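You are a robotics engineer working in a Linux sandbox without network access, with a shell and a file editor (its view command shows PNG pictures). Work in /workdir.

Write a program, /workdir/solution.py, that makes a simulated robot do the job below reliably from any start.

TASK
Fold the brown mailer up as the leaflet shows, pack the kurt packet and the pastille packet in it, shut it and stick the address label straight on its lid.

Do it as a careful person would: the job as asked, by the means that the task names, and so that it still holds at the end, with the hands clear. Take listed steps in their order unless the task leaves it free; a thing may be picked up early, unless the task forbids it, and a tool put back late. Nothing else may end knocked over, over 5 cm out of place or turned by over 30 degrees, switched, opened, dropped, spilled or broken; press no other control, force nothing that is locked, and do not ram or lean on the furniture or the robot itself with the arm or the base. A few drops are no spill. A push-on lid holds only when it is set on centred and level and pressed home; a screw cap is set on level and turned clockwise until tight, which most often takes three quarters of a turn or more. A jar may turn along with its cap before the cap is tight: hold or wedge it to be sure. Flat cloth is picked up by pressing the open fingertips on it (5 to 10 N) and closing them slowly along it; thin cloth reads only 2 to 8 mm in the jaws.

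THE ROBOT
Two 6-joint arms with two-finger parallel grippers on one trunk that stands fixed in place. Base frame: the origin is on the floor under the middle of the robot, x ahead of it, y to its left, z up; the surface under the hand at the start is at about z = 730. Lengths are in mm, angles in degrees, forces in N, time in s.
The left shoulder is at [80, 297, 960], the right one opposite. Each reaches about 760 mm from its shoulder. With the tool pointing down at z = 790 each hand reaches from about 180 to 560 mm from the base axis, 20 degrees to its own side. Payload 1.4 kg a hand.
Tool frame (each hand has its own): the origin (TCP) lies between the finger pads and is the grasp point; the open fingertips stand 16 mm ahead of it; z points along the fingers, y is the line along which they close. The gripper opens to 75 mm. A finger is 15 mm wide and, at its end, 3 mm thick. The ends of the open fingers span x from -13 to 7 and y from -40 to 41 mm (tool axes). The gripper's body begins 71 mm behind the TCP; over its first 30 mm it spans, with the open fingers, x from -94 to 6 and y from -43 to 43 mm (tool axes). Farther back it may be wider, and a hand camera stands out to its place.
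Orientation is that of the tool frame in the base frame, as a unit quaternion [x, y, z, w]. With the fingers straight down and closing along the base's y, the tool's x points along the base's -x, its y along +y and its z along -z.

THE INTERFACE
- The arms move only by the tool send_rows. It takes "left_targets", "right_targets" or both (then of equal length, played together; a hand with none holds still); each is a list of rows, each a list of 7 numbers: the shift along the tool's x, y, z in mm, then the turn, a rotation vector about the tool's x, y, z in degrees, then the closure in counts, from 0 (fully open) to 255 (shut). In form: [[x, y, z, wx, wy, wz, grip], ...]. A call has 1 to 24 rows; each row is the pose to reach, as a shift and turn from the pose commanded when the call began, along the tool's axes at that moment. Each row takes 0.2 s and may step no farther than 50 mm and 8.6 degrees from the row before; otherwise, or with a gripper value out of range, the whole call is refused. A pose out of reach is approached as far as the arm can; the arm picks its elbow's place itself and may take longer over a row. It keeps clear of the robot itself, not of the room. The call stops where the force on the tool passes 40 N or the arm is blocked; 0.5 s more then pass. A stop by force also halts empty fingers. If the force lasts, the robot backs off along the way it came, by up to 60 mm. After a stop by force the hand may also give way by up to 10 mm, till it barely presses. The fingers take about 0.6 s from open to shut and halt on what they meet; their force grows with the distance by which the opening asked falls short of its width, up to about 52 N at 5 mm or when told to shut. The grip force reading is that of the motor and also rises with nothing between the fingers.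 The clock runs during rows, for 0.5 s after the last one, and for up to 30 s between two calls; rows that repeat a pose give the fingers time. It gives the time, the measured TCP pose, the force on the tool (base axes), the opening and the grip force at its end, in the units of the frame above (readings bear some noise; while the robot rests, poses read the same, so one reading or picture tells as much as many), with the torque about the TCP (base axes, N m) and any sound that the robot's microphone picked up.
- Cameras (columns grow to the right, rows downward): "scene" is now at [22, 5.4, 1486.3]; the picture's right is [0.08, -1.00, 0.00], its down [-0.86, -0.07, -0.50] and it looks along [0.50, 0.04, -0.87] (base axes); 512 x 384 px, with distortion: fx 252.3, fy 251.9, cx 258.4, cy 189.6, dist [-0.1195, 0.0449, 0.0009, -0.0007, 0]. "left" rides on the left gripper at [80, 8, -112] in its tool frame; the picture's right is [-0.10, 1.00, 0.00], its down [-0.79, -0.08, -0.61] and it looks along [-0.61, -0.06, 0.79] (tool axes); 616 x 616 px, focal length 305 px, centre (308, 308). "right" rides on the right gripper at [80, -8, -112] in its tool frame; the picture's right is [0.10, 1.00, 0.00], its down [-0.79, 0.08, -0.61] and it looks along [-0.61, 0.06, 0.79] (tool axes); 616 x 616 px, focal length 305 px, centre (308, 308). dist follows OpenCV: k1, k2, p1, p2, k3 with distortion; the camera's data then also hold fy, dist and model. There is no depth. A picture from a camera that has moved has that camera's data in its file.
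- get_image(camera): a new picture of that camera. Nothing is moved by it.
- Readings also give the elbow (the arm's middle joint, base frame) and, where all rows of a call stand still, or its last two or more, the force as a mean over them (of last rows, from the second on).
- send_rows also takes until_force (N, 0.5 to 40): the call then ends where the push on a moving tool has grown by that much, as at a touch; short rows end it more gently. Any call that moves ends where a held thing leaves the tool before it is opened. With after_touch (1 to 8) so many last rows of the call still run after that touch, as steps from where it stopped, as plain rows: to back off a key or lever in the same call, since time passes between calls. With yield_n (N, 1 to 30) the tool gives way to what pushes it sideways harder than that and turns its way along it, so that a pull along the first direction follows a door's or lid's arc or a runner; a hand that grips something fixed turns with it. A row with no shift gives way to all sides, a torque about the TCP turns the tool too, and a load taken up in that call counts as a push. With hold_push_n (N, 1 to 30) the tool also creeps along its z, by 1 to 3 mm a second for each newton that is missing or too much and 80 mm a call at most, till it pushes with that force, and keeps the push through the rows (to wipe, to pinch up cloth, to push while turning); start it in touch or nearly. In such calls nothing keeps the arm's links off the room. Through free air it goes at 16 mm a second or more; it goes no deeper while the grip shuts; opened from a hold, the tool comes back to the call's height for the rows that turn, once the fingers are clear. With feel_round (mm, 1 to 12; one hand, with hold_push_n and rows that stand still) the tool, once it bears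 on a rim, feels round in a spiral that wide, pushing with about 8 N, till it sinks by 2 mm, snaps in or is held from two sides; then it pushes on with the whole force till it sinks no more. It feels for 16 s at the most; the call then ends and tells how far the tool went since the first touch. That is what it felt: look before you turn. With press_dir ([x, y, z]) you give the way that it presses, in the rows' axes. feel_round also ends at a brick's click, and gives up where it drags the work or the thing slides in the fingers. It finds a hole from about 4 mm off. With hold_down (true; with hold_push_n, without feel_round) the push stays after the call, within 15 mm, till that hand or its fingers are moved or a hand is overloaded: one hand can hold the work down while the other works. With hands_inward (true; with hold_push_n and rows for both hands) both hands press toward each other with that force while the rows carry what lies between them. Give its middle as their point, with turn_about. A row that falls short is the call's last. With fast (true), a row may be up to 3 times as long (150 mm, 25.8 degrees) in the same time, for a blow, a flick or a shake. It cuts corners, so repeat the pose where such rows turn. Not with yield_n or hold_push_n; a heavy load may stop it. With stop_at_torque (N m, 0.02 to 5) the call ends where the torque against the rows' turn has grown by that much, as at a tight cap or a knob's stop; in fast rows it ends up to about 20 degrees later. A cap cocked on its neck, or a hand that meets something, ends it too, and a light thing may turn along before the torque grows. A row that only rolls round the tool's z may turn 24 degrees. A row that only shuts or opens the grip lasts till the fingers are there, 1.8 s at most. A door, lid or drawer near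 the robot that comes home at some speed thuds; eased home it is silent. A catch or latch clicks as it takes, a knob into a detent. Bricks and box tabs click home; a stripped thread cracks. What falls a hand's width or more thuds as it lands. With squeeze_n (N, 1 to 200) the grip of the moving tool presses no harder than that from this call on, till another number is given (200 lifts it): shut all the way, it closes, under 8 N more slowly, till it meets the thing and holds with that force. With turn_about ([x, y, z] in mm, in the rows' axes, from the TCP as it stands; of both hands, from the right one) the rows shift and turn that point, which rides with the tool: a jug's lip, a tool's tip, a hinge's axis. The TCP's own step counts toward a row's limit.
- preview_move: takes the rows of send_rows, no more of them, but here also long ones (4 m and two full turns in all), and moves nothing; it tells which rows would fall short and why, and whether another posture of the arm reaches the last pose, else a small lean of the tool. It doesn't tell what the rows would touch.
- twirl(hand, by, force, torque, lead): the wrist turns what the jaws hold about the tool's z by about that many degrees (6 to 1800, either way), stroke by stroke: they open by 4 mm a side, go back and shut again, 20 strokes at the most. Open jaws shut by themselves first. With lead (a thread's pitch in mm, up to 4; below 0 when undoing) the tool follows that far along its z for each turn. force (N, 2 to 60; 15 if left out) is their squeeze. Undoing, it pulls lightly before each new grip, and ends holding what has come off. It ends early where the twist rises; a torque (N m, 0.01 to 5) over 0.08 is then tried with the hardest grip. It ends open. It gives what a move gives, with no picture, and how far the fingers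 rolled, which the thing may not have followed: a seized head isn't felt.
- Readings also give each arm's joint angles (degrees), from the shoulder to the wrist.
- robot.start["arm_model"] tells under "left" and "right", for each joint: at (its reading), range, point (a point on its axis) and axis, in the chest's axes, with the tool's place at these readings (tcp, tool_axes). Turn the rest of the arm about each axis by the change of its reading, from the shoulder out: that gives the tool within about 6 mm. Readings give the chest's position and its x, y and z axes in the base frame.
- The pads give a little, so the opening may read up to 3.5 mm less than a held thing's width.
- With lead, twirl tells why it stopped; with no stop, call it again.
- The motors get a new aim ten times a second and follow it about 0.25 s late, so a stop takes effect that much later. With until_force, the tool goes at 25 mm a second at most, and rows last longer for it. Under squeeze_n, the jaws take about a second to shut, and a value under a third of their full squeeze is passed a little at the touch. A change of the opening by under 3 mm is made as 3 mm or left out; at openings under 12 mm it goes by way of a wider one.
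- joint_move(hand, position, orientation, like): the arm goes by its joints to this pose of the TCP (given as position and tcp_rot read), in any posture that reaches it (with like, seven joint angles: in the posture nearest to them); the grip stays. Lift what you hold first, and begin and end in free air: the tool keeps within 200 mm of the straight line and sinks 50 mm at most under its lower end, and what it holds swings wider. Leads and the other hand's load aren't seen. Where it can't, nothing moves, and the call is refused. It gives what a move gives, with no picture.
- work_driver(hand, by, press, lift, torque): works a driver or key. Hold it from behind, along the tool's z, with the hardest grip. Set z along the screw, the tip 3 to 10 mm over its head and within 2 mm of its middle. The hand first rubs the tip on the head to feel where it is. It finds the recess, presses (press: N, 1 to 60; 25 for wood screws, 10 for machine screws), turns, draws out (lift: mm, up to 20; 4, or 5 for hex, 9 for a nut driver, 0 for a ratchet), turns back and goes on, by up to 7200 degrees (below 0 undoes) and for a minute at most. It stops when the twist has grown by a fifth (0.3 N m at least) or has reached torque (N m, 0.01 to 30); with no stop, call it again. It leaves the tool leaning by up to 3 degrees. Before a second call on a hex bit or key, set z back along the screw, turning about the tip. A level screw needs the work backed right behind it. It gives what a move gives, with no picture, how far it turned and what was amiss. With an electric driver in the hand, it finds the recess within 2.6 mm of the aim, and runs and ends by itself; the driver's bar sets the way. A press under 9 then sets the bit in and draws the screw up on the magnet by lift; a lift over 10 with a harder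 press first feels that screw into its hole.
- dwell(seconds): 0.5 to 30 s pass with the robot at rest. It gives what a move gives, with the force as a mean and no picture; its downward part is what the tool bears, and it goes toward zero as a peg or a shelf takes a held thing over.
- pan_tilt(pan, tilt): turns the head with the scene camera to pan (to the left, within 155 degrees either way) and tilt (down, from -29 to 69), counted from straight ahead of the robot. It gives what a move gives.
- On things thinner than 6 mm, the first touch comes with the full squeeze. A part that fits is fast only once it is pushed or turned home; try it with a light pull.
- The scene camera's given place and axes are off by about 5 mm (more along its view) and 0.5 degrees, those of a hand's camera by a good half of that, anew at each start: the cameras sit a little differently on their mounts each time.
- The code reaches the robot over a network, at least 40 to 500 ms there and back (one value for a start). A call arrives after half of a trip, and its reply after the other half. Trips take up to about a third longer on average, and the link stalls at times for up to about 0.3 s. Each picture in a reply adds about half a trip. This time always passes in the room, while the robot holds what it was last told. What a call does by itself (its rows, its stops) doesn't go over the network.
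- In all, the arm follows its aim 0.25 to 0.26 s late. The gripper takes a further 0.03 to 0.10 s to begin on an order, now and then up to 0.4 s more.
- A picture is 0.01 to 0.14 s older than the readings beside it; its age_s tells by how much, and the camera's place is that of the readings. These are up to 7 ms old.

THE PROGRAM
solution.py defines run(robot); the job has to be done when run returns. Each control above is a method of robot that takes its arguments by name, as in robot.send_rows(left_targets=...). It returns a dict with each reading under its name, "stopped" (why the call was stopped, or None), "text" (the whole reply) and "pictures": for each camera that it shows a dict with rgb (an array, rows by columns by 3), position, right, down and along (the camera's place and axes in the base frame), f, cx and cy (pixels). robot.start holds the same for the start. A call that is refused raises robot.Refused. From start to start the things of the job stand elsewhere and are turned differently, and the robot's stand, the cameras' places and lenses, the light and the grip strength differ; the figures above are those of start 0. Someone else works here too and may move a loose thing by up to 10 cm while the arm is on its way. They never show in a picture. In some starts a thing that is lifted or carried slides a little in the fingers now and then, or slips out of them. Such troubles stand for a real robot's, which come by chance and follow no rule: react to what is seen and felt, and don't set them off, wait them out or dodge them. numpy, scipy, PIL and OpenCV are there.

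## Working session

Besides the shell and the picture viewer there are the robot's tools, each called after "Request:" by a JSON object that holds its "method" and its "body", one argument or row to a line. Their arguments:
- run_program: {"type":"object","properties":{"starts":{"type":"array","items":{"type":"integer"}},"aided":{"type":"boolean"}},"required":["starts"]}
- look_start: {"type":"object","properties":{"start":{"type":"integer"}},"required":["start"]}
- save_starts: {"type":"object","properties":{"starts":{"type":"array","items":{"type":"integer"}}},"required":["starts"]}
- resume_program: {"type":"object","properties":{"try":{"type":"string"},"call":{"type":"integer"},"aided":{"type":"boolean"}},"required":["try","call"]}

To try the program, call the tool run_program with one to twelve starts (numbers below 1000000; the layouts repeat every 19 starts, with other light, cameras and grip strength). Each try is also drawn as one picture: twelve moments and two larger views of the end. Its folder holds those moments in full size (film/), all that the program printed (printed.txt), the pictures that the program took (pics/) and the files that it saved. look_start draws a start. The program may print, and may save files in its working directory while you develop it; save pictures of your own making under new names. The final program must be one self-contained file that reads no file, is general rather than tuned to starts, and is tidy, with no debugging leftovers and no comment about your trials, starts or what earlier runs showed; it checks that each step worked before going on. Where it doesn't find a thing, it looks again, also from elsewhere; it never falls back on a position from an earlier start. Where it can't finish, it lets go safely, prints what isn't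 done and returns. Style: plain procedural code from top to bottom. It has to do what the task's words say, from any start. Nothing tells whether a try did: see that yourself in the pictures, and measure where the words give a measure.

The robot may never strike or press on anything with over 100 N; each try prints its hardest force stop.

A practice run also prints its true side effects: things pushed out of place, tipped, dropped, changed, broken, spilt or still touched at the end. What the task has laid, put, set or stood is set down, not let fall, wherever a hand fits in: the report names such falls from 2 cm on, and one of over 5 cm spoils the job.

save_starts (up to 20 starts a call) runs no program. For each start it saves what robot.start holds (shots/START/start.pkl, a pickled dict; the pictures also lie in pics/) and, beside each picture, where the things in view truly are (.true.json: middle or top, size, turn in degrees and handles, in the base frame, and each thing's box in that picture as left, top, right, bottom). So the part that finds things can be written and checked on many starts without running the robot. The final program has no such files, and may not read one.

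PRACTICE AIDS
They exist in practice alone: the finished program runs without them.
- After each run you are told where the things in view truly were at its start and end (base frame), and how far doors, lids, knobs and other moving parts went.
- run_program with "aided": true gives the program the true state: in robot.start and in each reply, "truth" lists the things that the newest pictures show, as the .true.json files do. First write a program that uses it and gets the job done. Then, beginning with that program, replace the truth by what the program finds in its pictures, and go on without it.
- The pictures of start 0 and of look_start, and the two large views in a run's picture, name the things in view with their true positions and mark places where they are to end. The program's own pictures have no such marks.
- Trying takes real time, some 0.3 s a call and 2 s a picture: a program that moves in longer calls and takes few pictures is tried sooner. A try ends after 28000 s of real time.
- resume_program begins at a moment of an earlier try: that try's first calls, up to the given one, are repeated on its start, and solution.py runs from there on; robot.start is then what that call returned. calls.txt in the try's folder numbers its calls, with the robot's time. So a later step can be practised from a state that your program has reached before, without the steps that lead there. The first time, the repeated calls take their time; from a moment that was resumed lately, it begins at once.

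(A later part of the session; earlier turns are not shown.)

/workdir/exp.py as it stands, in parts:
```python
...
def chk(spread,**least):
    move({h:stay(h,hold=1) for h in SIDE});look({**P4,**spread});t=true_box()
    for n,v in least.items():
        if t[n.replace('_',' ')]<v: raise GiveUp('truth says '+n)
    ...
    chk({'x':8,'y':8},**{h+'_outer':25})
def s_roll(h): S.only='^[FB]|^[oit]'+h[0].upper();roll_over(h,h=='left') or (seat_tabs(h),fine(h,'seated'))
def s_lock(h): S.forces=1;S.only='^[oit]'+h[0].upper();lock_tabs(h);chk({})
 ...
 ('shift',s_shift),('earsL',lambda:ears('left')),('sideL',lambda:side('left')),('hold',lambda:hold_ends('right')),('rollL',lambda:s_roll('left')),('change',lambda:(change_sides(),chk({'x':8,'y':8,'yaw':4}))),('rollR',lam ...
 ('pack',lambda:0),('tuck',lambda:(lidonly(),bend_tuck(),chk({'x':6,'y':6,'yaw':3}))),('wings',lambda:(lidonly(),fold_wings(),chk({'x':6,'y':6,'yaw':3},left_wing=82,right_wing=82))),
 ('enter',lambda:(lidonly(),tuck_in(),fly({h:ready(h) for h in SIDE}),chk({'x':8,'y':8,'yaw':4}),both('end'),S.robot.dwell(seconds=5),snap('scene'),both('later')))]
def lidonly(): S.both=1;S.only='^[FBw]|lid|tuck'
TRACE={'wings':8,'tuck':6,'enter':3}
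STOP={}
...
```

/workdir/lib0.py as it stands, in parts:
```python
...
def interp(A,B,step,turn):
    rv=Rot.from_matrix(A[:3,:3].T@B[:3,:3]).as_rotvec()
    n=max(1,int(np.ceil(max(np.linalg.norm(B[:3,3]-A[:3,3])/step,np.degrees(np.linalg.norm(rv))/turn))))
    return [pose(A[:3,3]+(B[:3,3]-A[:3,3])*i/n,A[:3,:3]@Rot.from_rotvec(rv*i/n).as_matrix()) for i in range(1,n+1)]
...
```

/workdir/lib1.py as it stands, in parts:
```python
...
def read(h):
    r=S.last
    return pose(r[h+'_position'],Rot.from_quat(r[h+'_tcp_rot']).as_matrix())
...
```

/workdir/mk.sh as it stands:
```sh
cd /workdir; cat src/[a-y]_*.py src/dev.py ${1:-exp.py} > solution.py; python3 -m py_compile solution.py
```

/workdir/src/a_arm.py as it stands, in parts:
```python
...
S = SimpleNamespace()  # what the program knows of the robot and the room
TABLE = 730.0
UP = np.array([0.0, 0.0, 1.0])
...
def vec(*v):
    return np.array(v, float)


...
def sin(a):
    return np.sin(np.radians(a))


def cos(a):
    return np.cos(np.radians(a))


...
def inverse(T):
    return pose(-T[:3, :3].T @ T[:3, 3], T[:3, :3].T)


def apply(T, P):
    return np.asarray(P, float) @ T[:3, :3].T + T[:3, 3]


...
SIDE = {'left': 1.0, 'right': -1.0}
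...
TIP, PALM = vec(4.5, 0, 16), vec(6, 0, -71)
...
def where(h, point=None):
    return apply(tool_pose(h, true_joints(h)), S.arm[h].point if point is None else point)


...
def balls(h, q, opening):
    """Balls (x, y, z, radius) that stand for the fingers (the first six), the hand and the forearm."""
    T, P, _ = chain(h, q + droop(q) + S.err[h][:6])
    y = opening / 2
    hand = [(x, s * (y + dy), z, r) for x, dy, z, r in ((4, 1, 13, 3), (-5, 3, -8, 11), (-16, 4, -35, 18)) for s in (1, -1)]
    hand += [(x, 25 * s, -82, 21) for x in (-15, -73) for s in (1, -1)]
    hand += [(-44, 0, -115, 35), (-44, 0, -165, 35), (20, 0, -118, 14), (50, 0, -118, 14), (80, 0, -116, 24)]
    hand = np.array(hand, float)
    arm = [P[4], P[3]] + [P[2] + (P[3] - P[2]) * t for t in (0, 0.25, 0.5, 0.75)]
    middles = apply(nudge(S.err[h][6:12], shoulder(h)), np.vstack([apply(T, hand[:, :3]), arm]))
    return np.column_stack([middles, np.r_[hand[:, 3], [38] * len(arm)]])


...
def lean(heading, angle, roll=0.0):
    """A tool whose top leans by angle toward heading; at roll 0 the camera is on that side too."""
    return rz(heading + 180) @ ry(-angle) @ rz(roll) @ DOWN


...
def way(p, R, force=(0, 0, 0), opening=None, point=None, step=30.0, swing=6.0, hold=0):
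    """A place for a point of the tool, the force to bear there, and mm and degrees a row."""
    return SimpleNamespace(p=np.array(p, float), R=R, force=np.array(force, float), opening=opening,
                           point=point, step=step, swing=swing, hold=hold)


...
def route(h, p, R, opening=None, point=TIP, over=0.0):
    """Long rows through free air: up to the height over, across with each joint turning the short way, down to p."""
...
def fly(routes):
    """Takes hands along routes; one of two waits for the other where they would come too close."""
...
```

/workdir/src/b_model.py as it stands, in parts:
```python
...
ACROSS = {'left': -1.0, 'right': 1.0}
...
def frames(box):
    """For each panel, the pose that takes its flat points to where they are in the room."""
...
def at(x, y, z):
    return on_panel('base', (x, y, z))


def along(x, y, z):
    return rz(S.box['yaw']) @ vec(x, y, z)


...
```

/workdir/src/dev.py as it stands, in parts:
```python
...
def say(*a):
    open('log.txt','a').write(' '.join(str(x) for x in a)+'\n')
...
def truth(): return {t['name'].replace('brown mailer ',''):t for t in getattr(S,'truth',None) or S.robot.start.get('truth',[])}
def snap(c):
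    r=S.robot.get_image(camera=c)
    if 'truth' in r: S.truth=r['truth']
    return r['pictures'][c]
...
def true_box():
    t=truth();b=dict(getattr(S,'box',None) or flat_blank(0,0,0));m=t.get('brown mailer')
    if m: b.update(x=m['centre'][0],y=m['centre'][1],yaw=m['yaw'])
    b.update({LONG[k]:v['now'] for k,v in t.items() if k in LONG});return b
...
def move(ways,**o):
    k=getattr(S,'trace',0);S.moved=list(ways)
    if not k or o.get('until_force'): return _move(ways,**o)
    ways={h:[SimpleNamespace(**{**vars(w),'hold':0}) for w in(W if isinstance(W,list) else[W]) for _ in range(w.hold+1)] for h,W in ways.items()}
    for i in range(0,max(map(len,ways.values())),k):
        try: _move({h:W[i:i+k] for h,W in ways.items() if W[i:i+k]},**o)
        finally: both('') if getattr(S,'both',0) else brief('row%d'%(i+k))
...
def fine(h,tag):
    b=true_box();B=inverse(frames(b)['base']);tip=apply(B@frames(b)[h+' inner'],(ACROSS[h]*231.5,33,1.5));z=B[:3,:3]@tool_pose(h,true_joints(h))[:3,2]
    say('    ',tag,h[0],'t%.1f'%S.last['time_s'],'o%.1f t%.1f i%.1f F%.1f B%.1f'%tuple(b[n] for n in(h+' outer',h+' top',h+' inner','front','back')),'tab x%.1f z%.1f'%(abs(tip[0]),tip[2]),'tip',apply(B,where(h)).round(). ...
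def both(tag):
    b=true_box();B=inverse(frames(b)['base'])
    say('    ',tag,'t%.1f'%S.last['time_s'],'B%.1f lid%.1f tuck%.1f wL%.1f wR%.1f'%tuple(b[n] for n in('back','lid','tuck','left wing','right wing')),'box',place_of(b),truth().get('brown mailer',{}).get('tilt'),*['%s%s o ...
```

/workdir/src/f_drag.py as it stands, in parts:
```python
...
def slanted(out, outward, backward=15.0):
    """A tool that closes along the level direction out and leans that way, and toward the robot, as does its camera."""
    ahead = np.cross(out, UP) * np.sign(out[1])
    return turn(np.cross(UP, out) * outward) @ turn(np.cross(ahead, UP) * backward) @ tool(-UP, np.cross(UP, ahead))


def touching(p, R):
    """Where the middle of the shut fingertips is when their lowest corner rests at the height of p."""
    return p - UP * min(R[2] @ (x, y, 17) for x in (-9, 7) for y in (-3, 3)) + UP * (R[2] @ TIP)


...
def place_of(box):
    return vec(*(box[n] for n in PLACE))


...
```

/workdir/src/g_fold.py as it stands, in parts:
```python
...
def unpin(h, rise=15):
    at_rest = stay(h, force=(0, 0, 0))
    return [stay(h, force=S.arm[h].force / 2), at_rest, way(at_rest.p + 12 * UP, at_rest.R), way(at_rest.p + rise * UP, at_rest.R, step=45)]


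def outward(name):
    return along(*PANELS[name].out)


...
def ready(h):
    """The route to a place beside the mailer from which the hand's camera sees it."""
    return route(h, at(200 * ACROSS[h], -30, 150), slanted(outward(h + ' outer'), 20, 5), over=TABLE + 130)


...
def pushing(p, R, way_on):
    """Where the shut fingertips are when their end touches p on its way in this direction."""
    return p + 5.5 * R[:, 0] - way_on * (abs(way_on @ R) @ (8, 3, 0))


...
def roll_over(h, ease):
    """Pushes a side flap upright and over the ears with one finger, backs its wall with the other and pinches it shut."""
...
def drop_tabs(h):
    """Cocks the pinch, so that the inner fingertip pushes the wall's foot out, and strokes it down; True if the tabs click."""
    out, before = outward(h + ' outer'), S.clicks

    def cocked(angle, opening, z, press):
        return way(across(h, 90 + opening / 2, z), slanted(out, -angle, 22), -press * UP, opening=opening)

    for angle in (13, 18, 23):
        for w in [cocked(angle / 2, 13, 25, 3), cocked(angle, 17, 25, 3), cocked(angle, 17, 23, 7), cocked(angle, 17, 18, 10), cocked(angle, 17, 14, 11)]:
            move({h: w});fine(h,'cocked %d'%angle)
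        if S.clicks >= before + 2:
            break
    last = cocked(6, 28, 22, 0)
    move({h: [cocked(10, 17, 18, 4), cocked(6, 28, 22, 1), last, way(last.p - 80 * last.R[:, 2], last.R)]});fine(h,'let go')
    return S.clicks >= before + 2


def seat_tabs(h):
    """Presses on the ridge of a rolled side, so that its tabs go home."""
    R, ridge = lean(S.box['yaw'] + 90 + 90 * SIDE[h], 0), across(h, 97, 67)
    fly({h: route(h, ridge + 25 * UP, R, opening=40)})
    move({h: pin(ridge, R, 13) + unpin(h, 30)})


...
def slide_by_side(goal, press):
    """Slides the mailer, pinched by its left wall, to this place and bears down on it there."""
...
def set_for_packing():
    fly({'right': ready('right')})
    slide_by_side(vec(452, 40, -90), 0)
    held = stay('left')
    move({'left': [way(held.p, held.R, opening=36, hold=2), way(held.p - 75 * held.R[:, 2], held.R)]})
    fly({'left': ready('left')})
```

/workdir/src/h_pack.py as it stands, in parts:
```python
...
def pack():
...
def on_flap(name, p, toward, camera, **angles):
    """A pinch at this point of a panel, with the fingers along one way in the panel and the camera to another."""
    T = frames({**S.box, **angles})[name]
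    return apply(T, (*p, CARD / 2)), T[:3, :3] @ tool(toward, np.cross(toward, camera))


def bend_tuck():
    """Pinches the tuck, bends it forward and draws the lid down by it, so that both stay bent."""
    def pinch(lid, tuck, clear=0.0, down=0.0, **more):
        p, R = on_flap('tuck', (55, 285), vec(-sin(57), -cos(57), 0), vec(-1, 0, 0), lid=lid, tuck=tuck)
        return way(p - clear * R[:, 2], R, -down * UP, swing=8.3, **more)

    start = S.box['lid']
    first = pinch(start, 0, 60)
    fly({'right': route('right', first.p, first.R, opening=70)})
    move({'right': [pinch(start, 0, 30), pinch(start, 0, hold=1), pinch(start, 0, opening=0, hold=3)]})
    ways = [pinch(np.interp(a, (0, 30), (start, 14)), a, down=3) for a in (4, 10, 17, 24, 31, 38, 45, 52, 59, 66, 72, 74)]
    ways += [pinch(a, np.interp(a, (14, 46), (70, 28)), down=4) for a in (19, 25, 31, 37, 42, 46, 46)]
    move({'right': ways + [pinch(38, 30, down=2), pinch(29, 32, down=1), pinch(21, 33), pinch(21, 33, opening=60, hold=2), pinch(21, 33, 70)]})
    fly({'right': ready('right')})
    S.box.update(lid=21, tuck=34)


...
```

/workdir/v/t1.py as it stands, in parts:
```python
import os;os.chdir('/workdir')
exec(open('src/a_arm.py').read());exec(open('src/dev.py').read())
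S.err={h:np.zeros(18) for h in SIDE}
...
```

View /workdir/v/t.jpg

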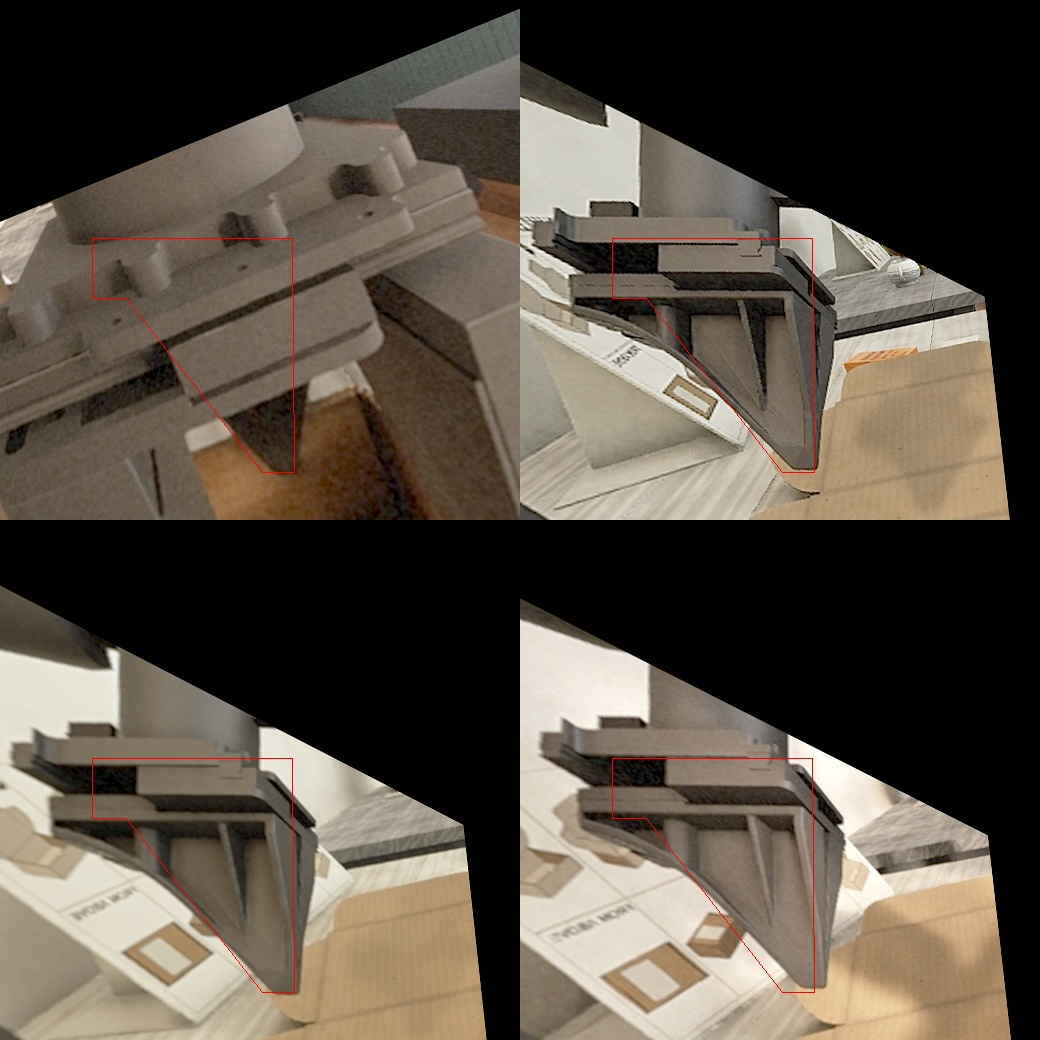

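```bash
cd /workdir; cp src/h_pack.py v/h_pack_tuckfirst.py; python3 - <<'E'
s=open('src/h_pack.py').read()
s=s[:s.index("def bend_tuck")]+'''def on_wing(h, wing, lid, clear=0.0, down=0.0, **more):
    s = ACROSS[h]
    p, R = on_flap(h + ' wing', (s * 127, 208), vec(-s * sin(37), -cos(37), 0), vec(s, 0, 0), lid=lid, **{h + ' wing': wing})
    return way(p - clear * R[:, 2], R, -down * UP, swing=8.3, **more)


def leave_wing(h, lid):
    last = on_wing(h, 84, lid - 8, 50)
    return [on_wing(h, 84, lid, down=2), on_wing(h, 84, lid, opening=24, hold=2), on_wing(h, 86, lid - 3, 28), last,
            way(last.p + along(60 * ACROSS[h], 0, 20), last.R)]


def felt_lid():
    """The lid's angle, told by the two hands that pinch its wings."""
    p = apply(inverse(frames(S.box)['base']), (where('left') + where('right')) / 2)
    return np.degrees(np.arctan2(64 - p[1], p[2] - 64.5) - np.arctan2(40, 81))


def fold_wings():
    """Pinches both wings of the lid, turns them in and lowers the lid till they are between the side walls."""
    start = S.box['lid']
    fly({h: route(h, on_wing(h, 0, start).p + along(55 * ACROSS[h], 0, 10), on_wing(h, 0, start).R, opening=50) for h in SIDE})
    move({h: [on_wing(h, 0, start, hold=1), on_wing(h, 0, start, opening=0, hold=3)] for h in SIDE})
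    move({h: [on_wing(h, a, 0, down=1.5) for a in np.linspace(4, 98, 14)] + [on_wing(h, 98, 0, down=2, hold=1)] for h in SIDE});S.trace=2
    move({h: [on_wing(h, 98, a, down=np.interp(a, (0, 25), (2, 4))) for a in (4, 9, 14, 19, 24, 29, 34, 38, 42, 42)] for h in SIDE})
    for down in (6, 8):
        say('  felt lid', felt_lid())
        if felt_lid() > 37:
            break
        move({h: on_wing(h, 96, 42, down=down, hold=1) for h in SIDE})
    S.box.update({'lid': 40, 'left wing': 88, 'right wing': 88});S.trace=4


def bend_tuck():
    """The right hand goes over from its wing to the tuck, bends it forward and draws the lid down by it."""
    def pinch(lid, tuck, clear=0.0, down=0.0, **more):
        p, R = on_flap('tuck', (57, 284), vec(-sin(63), -cos(63), 0), vec(-1, 0, 0), lid=lid, tuck=tuck)
        return way(p - clear * R[:, 2], R, -down * UP, swing=8.3, **more)

    move({'right': leave_wing('right', 42), 'left': [on_wing('left', 90, 42, down=4), on_wing('left', 87, 42, down=6)]})
    first = pinch(37, 0, 75)
    fly({'right': route('right', first.p, first.R, opening=75)})
    move({'right': [pinch(37, 0, 35), pinch(37, 0, hold=1), pinch(37, 0, opening=0, hold=3), pinch(39, 0, down=3)]})
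    move({'left': leave_wing('left', 40)})
    ways = [pinch(np.interp(a, (0, 40), (39, 33)), a, down=4) for a in (5, 11, 18, 25, 32, 39, 45, 50, 52, 52)]
    ways += [pinch(a, np.interp(a, (33, 58), (50, 17)), down=5) for a in (38, 43, 48, 53, 58, 58)]
    move({'right': ways + [pinch(53, 22, down=2), pinch(49, 23), pinch(49, 23, opening=50, hold=2), pinch(49, 23, 70)]})
    S.box.update(lid=47, tuck=23)


def tuck_in():
    """The sloping back of one hand's fingers bends the tuck under and leads it in; the other hand bears on the lid."""
    start, front, holding = dict(S.box), outward('front'), lean(S.box['yaw'] + 190, 28)

    def on_tuck(lid, tuck, beyond, push=0.0, draw=0.0, clear=0.0):
        T = frames({**S.box, 'lid': lid, 'tuck': tuck})['tuck']
        R = slanted(outward('right outer'), 10, max(3, lid + tuck - 128))
        slope, normal = R @ (sin(40), 0, cos(40)), R @ (-cos(40), 0, sin(40))
        p = apply(T, (8, 308 + min(beyond, 0), 0)) + max(beyond, 0) * slope - clear * normal
        return way(p, R, push * normal + draw * slope, point=(-9, 0, 16))

    def on_lid(lid, down=0.0, forward=0.0, clear=0.0):
        T = frames({**S.box, 'lid': lid})['lid']
        return way(pushing(apply(T, (-8, 160, -clear)), holding, T[:3, 2]), holding, forward * front - down * UP)

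    first, above = on_tuck(start['lid'], start['tuck'], 20, clear=30), on_lid(start['lid'], clear=30)
    fly({'right': route('right', first.p, first.R, opening=0, point=first.point, over=TABLE + 215),
         'left': route('left', above.p, holding, opening=0, over=TABLE + 170)})
    move({'left': [on_lid(47, clear=12), on_lid(47, clear=4), on_lid(47, 2, 0.5), on_lid(47, 6, 1)],
          'right': [on_tuck(start['lid'], start['tuck'], 20, clear=clear) for clear in (20, 10, 4, 0)]})
    steps = [(48, 30, 20, 2.5, 0, 6, 1), (48, 38, 20, 4.5, 0, 6.5, 1.5), (48, 46, 19, 6.3, 0, 6.5, 2), (48, 54, 18, 7.3, 0, 6.5, 2.5), (48, 63, 16, 6.5, 0, 6.5, 2),
             (48, 72, 14, 5.2, 0, 6.5, 1.5), (48, 81, 12, 4.3, 0, 6.5, 1), (48, 90, 8, 4, 0, 6.5, 1), (49, 99, 2, 4, -0.5, 6.5, 1), (50, 107, -5, 4.2, -1, 6.5, 1),
             (51, 114, -12, 4.8, -1, 7, 1.5), (53, 119, -17, 5.3, 0, 9, 3), (57, 120, -18, 5.2, 1, 11, 4), (62, 119, -18, 5, 1.3, 12, 4),
             (67, 116, -18, 4.5, 1.3, 13, 3.5), (71, 113, -18, 4, 1.3, 14, 3), (74, 110, -18, 3.5, 1.3, 14, 2.5), (74, 110, -18, 3.5, 1.3, 14, 2.5)];S.trace=2
    move({'right': [on_tuck(*step[:5]) for step in steps], 'left': [on_lid(step[0], *step[5:]) for step in steps]});S.trace=4
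    last, R = on_tuck(74, 100, -18), slanted(outward('right outer'), 10, 32)
    p = touching(at(8, -42, 66), R)
    move({'right': [way(last.p, last.R), way(last.p + 15 * front + 10 * UP, last.R), way(last.p + 18 * front + 55 * UP, last.R),
                    way(p + 55 * UP, R, point=TIP, swing=8.3), way(p + 38 * UP, R)],
          'left': on_lid(74, 13, 1)})
    move({'right': [way(p + z * UP, R, -press * UP) for z, press in ((28, 3), (20, 5), (12, 6), (5, 6), (0, 7), (0, 10), (0, 12))],
          'left': [on_lid(78, 7), on_lid(80, 2), on_lid(78), on_lid(74, clear=30), way(on_lid(74, clear=50).p + along(-60, 0, 0), holding, step=40)]})
    move({'right': unpin('right', 70)})
    S.box.update(lid=90, tuck=90)
'''
open('src/h_pack.py','w').write(s)
s=open('exp.py').read()
i=s.index(" ('pack',");j=s.index(" ('enter',")
s=s[:i]+''' ('pack',lambda:(pack(),fly({'left':ready('left')}),chk({'x':5,'y':5,'yaw':3}))),('wings',lambda:(lidonly(),fold_wings(),true_box()['lid']>30 or snap('scene') and chk({},lid=30))),('tuck',lambda:(lidonly(),bend_tuck(),chk({'x':8,'y':8,'yaw':4},left_wing=82,right_wing=82))),
'''+s[j:]
s=s.replace("roll_over(h,h=='left') or (seat_tabs(h),fine(h,'seated'))","roll_over(h,h=='left');seat_tabs(h);fine(h,'seated')")
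s=s.replace("TRACE={'wings':8,'tuck':6,'enter':3}","TRACE={'wings':8,'tuck':4,'enter':4}")
open('exp.py','w').write(s)
s=open('src/g_fold.py').read()
old=s[s.index("    for angle in (13, 18, 23):"):s.index("        if S.clicks >= before + 2:")]
s=s.replace(old,'''    for angle in (13, 18, 23):
        move({h: [cocked(angle / 2, 13, 25, 3)] * 2 + [cocked(angle, 17, 25, 3)] * 3
              + [cocked(angle, 17, z, press) for z, press in ((23, 7), (20, 9), (18, 10), (16, 11), (14, 11), (14, 11), (14, 11))]});fine(h,'cocked')
''')
s=s.replace("slide_by_side(vec(452, 40, -90), 0)","slide_by_side(vec(458, 40, -90), 0)")
open('src/g_fold.py','w').write(s)
s=open('src/a_arm.py').read()
s=s.replace("((4, 1, 13, 3), (-5, 3, -8, 11), (-16, 4, -35, 18)) for s in (1, -1)]","((4, 1, 13, 3), (-8, 3, -8, 13), (-25, 4, -38, 26)) for s in (1, -1)]") if 0 else s
open('src/a_arm.py','w').write(s)
s=open('src/dev.py').read()
s=s.replace("'box',place_of(b),truth().get('brown mailer',{}).get('tilt'),","'box',place_of(b),truth().get('brown mailer',{}).get('centre',[0]*3)[2],truth().get('brown mailer',{}).get('tilt'),")
open('src/dev.py','w').write(s)
E
sh mk.sh; N=60 python3 v/mock.py 56 271.4 | uniq
```

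```text
  GRAZE move t275 left -5 row 9 ball 6 left inner
GRAZE ---- done rollL 301.1
GRAZE ---- done change 314.3
  GRAZE move t317 right -3 row 9 ball 7 right inner
  GRAZE fly t343 right 5 row 3 ball 9 tuck
GRAZE ---- done rollR 352.7
GRAZE ---- done pack 403.4
GRAZE ---- done wings 418.6
GRAZE ---- done tuck 442.2
  GRAZE arms t451 10 [-24.  16.  68.] [ -0. -51. 106.]
  GRAZE move t451 right 2 row 2 ball 7 tuck
  GRAZE arms t452 7 [-24.  21.  69.] [  4. -46. 111.]
  GRAZE move t452 right -1 row 1 ball 7 tuck
  GRAZE move t454 right 0 row 0 ball 7 tuck
  GRAZE move t455 right 0 row 1 ball 9 tuck
  GRAZE move t456 right -3 row 0 ball 9 tuck
  GRAZE move t458 right 1 row 0 ball 9 tuck
  GRAZE move t459 right -12 row 1 ball 9 tuck
  GRAZE move t461 right 2 row 0 ball 7 tuck
  GRAZE arms t462 12 [-39. -10.  34.] [ 11. -45.  94.]
  GRAZE move t462 right -20 row 2 ball 7 tuck
  GRAZE move t464 right -17 row 0 ball 6 tuck
  GRAZE move t465 right -20 row 2 ball 6 tuck
GRAZE ---- done enter 470.2
mock ok: 204 s, 92 calls, 21 pictures
```

```bash
cd /workdir; ls; wc -l src/*.py exp.py; cat src/h_pack.py; cat exp.py
```

```text
__pycache__
ck
exp.py
exp_steps.py
exp_sweep.py
exp_trial.py
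geo.py
kin.py
lg.sh
lib0.py
lib1.py
mk.sh
mont.py
pics
plot.py
runs
shots
solution.py
src
start0
v
vis.py
  396 src/a_arm.py
   84 src/b_model.py
  149 src/c_see.py
  136 src/d_calib.py
  116 src/dev.py
   96 src/e_things.py
  245 src/f_drag.py
  391 src/g_fold.py
  142 src/h_pack.py
   35 exp.py
 1790 total


# ---------------------------------------------------------------- packing and shutting

def packet_grip(name):
    """The better of the two grips across a packet's width, a little short of its middle, and the room that it has."""
    packet, other = S.things[name], S.things[PACKETS[1 - PACKETS.index(name)]]
    near = np.vstack([laid(outline(S.box), place_of(S.box)), laid(np.mgrid[-25:26:25, -50:51:20].reshape(2, -1).T, np.r_[other.top[:2], other.yaw])])
    fingers = laid(np.mgrid[-45:46:90, -30:31:15].reshape(2, -1).T, np.r_[packet.top[:2], packet.yaw])
    grips = []
    for heading in packet.yaw + vec(90, -90):
        R = lean(heading, 25)
        p = touching(np.r_[packet.top[:2] + 10 * vec(cos(heading), sin(heading)), TABLE + 3], R)
        grips.append((p, R, min(cKDTree(near).query(fingers)[0].min() - 20, *(room('left', p + z * UP, R, 75) for z in (10, 90)))))
    return max(grips, key=lambda grip: grip[2])


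def take_packet(name):
    """Grips a packet and lifts it, first sliding it to where there is room for that; False if it isn't held then."""
    size = LOOKS[name].width
    seek(name, 'left')
    for _ in range(3):
        p, R, spare = packet_grip(name)
        if spare > 0:
            break
        shove(name, parking_spot(name, laid(outline(S.box, [(x, y) for x in (-150, -200) for y in (-60, 0, 60)]), place_of(S.box)), 375)[0])
    fly({'left': route('left', p + 40 * UP, R, opening=75, over=TABLE + 100)})
    move({'left': [way(p + 15 * UP, R), way(p, R, step=8, hold=1), way(p, R, opening=0, hold=5)]}, squeeze_n=25)
    say('  grip', width('left'), p, S.last['left_gripper_force'])
    move({'left': [way(p + 10 * UP, R), way(p + 95 * UP, R, hold=1)]})
    return abs(width('left') - size) < 7


def put_packet(name, x):
    R, size = lean(S.box['yaw'] - 90, 25), LOOKS[name].width
    p = touching(at(x, -4, CARD + 3), R)
    move({'left': route('left', at(-210, -35, 100), R)[:-1] + [way(at(x, -20, 100), R, step=40), way(at(x, -9, 85), R, hold=1)]})
    move({'left': [way(at(x, -4, 60), R, step=15), way(p + 8 * UP, R, step=15), way(p, R, step=4), way(p, R, -3 * UP, hold=1)]})
    move({'left': [way(p, R, opening=size + 8, hold=2), way(p + 30 * UP, R, step=15), way(at(x, -20, 115), R, hold=1)]}, squeeze_n=200)


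def pack():
    for name, x in zip(PACKETS, (-29, 33)):
        if not take_packet(name):
            raise GiveUp('the %s was not held' % name)
        put_packet(name, x)
        S.things[name] = SimpleNamespace(top=at(x, 6, CARD + LOOKS[name].height), yaw=S.box['yaw'])
        found = find_thing(take_view('left'), name, TABLE + CARD, near=at(x, 5, 0))
        say('  put', name, found and (apply(inverse(frames(S.box)['base']), found.top), found.yaw, getattr(found,'score',0)), {k:v for k,v in truth().get(name,{}).items() if k in('centre','yaw','tilt')})
        fly({'left': [way(at(-200, -40, 130), stay('left').R, step=60)]})


def on_flap(name, p, toward, camera, **angles):
    """A pinch at this point of a panel, with the fingers along one way in the panel and the camera to another."""
    T = frames({**S.box, **angles})[name]
    return apply(T, (*p, CARD / 2)), T[:3, :3] @ tool(toward, np.cross(toward, camera))


def on_wing(h, wing, lid, clear=0.0, down=0.0, **more):
    s = ACROSS[h]
    p, R = on_flap(h + ' wing', (s * 127, 208), vec(-s * sin(37), -cos(37), 0), vec(s, 0, 0), lid=lid, **{h + ' wing': wing})
    return way(p - clear * R[:, 2], R, -down * UP, swing=8.3, **more)


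def leave_wing(h, lid):
    last = on_wing(h, 84, lid - 8, 50)
    return [on_wing(h, 84, lid, down=2), on_wing(h, 84, lid, opening=24, hold=2), on_wing(h, 86, lid - 3, 28), last,
            way(last.p + along(60 * ACROSS[h], 0, 20), last.R)]


def felt_lid():
    """The lid's angle, told by the two hands that pinch its wings."""
    p = apply(inverse(frames(S.box)['base']), (where('left') + where('right')) / 2)
    return np.degrees(np.arctan2(64 - p[1], p[2] - 64.5) - np.arctan2(40, 81))


def fold_wings():
    """Pinches both wings of the lid, turns them in and lowers the lid till they are between the side walls."""
    start = S.box['lid']
    fly({h: route(h, on_wing(h, 0, start).p + along(55 * ACROSS[h], 0, 10), on_wing(h, 0, start).R, opening=50) for h in SIDE})
    move({h: [on_wing(h, 0, start, hold=1), on_wing(h, 0, start, opening=0, hold=3)] for h in SIDE})
    move({h: [on_wing(h, a, 0, down=1.5) for a in np.linspace(4, 98, 14)] + [on_wing(h, 98, 0, down=2, hold=1)] for h in SIDE});S.trace=2
    move({h: [on_wing(h, 98, a, down=np.interp(a, (0, 25), (2, 4))) for a in (4, 9, 14, 19, 24, 29, 34, 38, 42, 42)] for h in SIDE})
    for down in (6, 8):
        say('  felt lid', felt_lid())
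        if felt_lid() > 37:
            break
        move({h: on_wing(h, 96, 42, down=down, hold=1) for h in SIDE})
    S.box.update({'lid': 40, 'left wing': 88, 'right wing': 88});S.trace=4


def bend_tuck():
    """The right hand goes over from its wing to the tuck, bends it forward and draws the lid down by it."""
    def pinch(lid, tuck, clear=0.0, down=0.0, **more):
        p, R = on_flap('tuck', (57, 284), vec(-sin(63), -cos(63), 0), vec(-1, 0, 0), lid=lid, tuck=tuck)
        return way(p - clear * R[:, 2], R, -down * UP, swing=8.3, **more)

    move({'right': leave_wing('right', 42), 'left': [on_wing('left', 90, 42, down=4), on_wing('left', 87, 42, down=6)]})
    first = pinch(37, 0, 75)
    fly({'right': route('right', first.p, first.R, opening=75)})
    move({'right': [pinch(37, 0, 35), pinch(37, 0, hold=1), pinch(37, 0, opening=0, hold=3), pinch(39, 0, down=3)]})
    move({'left': leave_wing('left', 40)})
    ways = [pinch(np.interp(a, (0, 40), (39, 33)), a, down=4) for a in (5, 11, 18, 25, 32, 39, 45, 50, 52, 52)]
    ways += [pinch(a, np.interp(a, (33, 58), (50, 17)), down=5) for a in (38, 43, 48, 53, 58, 58)]
    move({'right': ways + [pinch(53, 22, down=2), pinch(49, 23), pinch(49, 23, opening=50, hold=2), pinch(49, 23, 70)]})
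    S.box.update(lid=47, tuck=23)


def tuck_in():
    """The sloping back of one hand's fingers bends the tuck under and leads it in; the other hand bears on the lid."""
    start, front, holding = dict(S.box), outward('front'), lean(S.box['yaw'] + 190, 28)

    def on_tuck(lid, tuck, beyond, push=0.0, draw=0.0, clear=0.0):
        T = frames({**S.box, 'lid': lid, 'tuck': tuck})['tuck']
        R = slanted(outward('right outer'), 10, max(3, lid + tuck - 128))
        slope, normal = R @ (sin(40), 0, cos(40)), R @ (-cos(40), 0, sin(40))
        p = apply(T, (8, 308 + min(beyond, 0), 0)) + max(beyond, 0) * slope - clear * normal
        return way(p, R, push * normal + draw * slope, point=(-9, 0, 16))

    def on_lid(lid, down=0.0, forward=0.0, clear=0.0):
        T = frames({**S.box, 'lid': lid})['lid']
        return way(pushing(apply(T, (-8, 160, -clear)), holding, T[:3, 2]), holding, forward * front - down * UP)

    first, above = on_tuck(start['lid'], start['tuck'], 20, clear=30), on_lid(start['lid'], clear=30)
    fly({'right': route('right', first.p, first.R, opening=0, point=first.point, over=TABLE + 215),
         'left': route('left', above.p, holding, opening=0, over=TABLE + 170)})
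    move({'left': [on_lid(47, clear=12), on_lid(47, clear=4), on_lid(47, 2, 0.5), on_lid(47, 6, 1)],
          'right': [on_tuck(start['lid'], start['tuck'], 20, clear=clear) for clear in (20, 10, 4, 0)]})
    steps = [(48, 30, 20, 2.5, 0, 6, 1), (48, 38, 20, 4.5, 0, 6.5, 1.5), (48, 46, 19, 6.3, 0, 6.5, 2), (48, 54, 18, 7.3, 0, 6.5, 2.5), (48, 63, 16, 6.5, 0, 6.5, 2),
             (48, 72, 14, 5.2, 0, 6.5, 1.5), (48, 81, 12, 4.3, 0, 6.5, 1), (48, 90, 8, 4, 0, 6.5, 1), (49, 99, 2, 4, -0.5, 6.5, 1), (50, 107, -5, 4.2, -1, 6.5, 1),
             (51, 114, -12, 4.8, -1, 7, 1.5), (53, 119, -17, 5.3, 0, 9, 3), (57, 120, -18, 5.2, 1, 11, 4), (62, 119, -18, 5, 1.3, 12, 4),
             (67, 116, -18, 4.5, 1.3, 13, 3.5), (71, 113, -18, 4, 1.3, 14, 3), (74, 110, -18, 3.5, 1.3, 14, 2.5), (74, 110, -18, 3.5, 1.3, 14, 2.5)];S.trace=2
    move({'right': [on_tuck(*step[:5]) for step in steps], 'left': [on_lid(step[0], *step[5:]) for step in steps]});S.trace=4
    last, R = on_tuck(74, 100, -18), slanted(outward('right outer'), 10, 32)
    p = touching(at(8, -42, 66), R)
    move({'right': [way(last.p, last.R), way(last.p + 15 * front + 10 * UP, last.R), way(last.p + 18 * front + 55 * UP, last.R),
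                    way(p + 55 * UP, R, point=TIP, swing=8.3), way(p + 38 * UP, R)],
          'left': on_lid(74, 13, 1)})
    move({'right': [way(p + z * UP, R, -press * UP) for z, press in ((28, 3), (20, 5), (12, 6), (5, 6), (0, 7), (0, 10), (0, 12))],
          'left': [on_lid(78, 7), on_lid(80, 2), on_lid(78), on_lid(74, clear=30), way(on_lid(74, clear=50).p + along(-60, 0, 0), holding, step=40)]})
    move({'right': unpin('right', 70)})
    S.box.update(lid=90, tuck=90)
P4={'x':4,'y':4,'yaw':2}
def chk(spread,**least):
    move({h:stay(h,hold=1) for h in SIDE});look({**P4,**spread});t=true_box()
    for n,v in least.items():
        if t[n.replace('_',' ')]<v: raise GiveUp('truth says '+n)
def s_stand(): stand_lid_up();chk({'back':12,'lid':6,'tuck':3},back=28)
def s_back(): raise_back();chk({'back':12,'lid':4,'tuck':2},back=40)
def s_front(): raise_front();chk({'back':4,'lid':4},front=55)
MOVED={'x':12,'y':12,'yaw':6,'back':5}
def s_carry(): carry_round();chk(MOVED)
def s_shift(): slide_to('right',S.place_for['left']);S.box.update(front=70,lid=0);chk(MOVED)
def ears(h): S.only='^[FB]|e'+h[0].upper();fold_ears(h);S.box.update(front=59,back=36);chk({},**{h+'_front_ear':75,h+'_back_ear':75})
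def side(h):
    S.only='^[FB]|'+h[0].upper()
    raise_side(h)
    chk({'x':8,'y':8},**{h+'_outer':25})
def s_roll(h): S.only='^[FB]|^[oit]'+h[0].upper();roll_over(h,h=='left');seat_tabs(h);fine(h,'seated')
def s_lock(h): S.forces=1;S.only='^[oit]'+h[0].upper();lock_tabs(h);chk({})
STEPS=[('ready',get_ready),('lift',lift_lid_end),('front',s_front),('stand',s_stand),('back',s_back),('carry',s_carry),('earsR',lambda:ears('right')),('sideR',lambda:side('right')),
 ('shift',s_shift),('earsL',lambda:ears('left')),('sideL',lambda:side('left')),('hold',lambda:hold_ends('right')),('rollL',lambda:s_roll('left')),('change',lambda:(change_sides(),chk({'x':8,'y':8,'yaw':4}))),('rollR',lambda:(s_roll('right'),set_for_packing(),chk({'x':6,'y':6,'yaw':3},right_inner=85,right_top=78))),
 ('pack',lambda:(pack(),fly({'left':ready('left')}),chk({'x':5,'y':5,'yaw':3}))),('wings',lambda:(lidonly(),fold_wings(),true_box()['lid']>30 or snap('scene') and chk({},lid=30))),('tuck',lambda:(lidonly(),bend_tuck(),chk({'x':8,'y':8,'yaw':4},left_wing=82,right_wing=82))),
 ('enter',lambda:(lidonly(),tuck_in(),fly({h:ready(h) for h in SIDE}),chk({'x':8,'y':8,'yaw':4}),both('end'),S.robot.dwell(seconds=5),snap('scene'),both('later')))]
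def lidonly(): S.both=1;S.only='^[FBw]|lid|tuck'
TRACE={'wings':8,'tuck':4,'enter':4}
STOP={}
def work():
    for k,(name,f) in enumerate(STEPS):
        if k<getattr(S,'stage',0): continue
        S.trace=TRACE.get(name,0);S.only=None
        f();S.stage=k+1;checkpoint(name);say('   ',str(angles()).replace("'",'').replace(': ',''))
        if STOP.get(start_no())==name: return
def run(robot):
    begin(robot);restore(robot)
    try: work()
    except GiveUp as e: say('GAVE UP',e)
```

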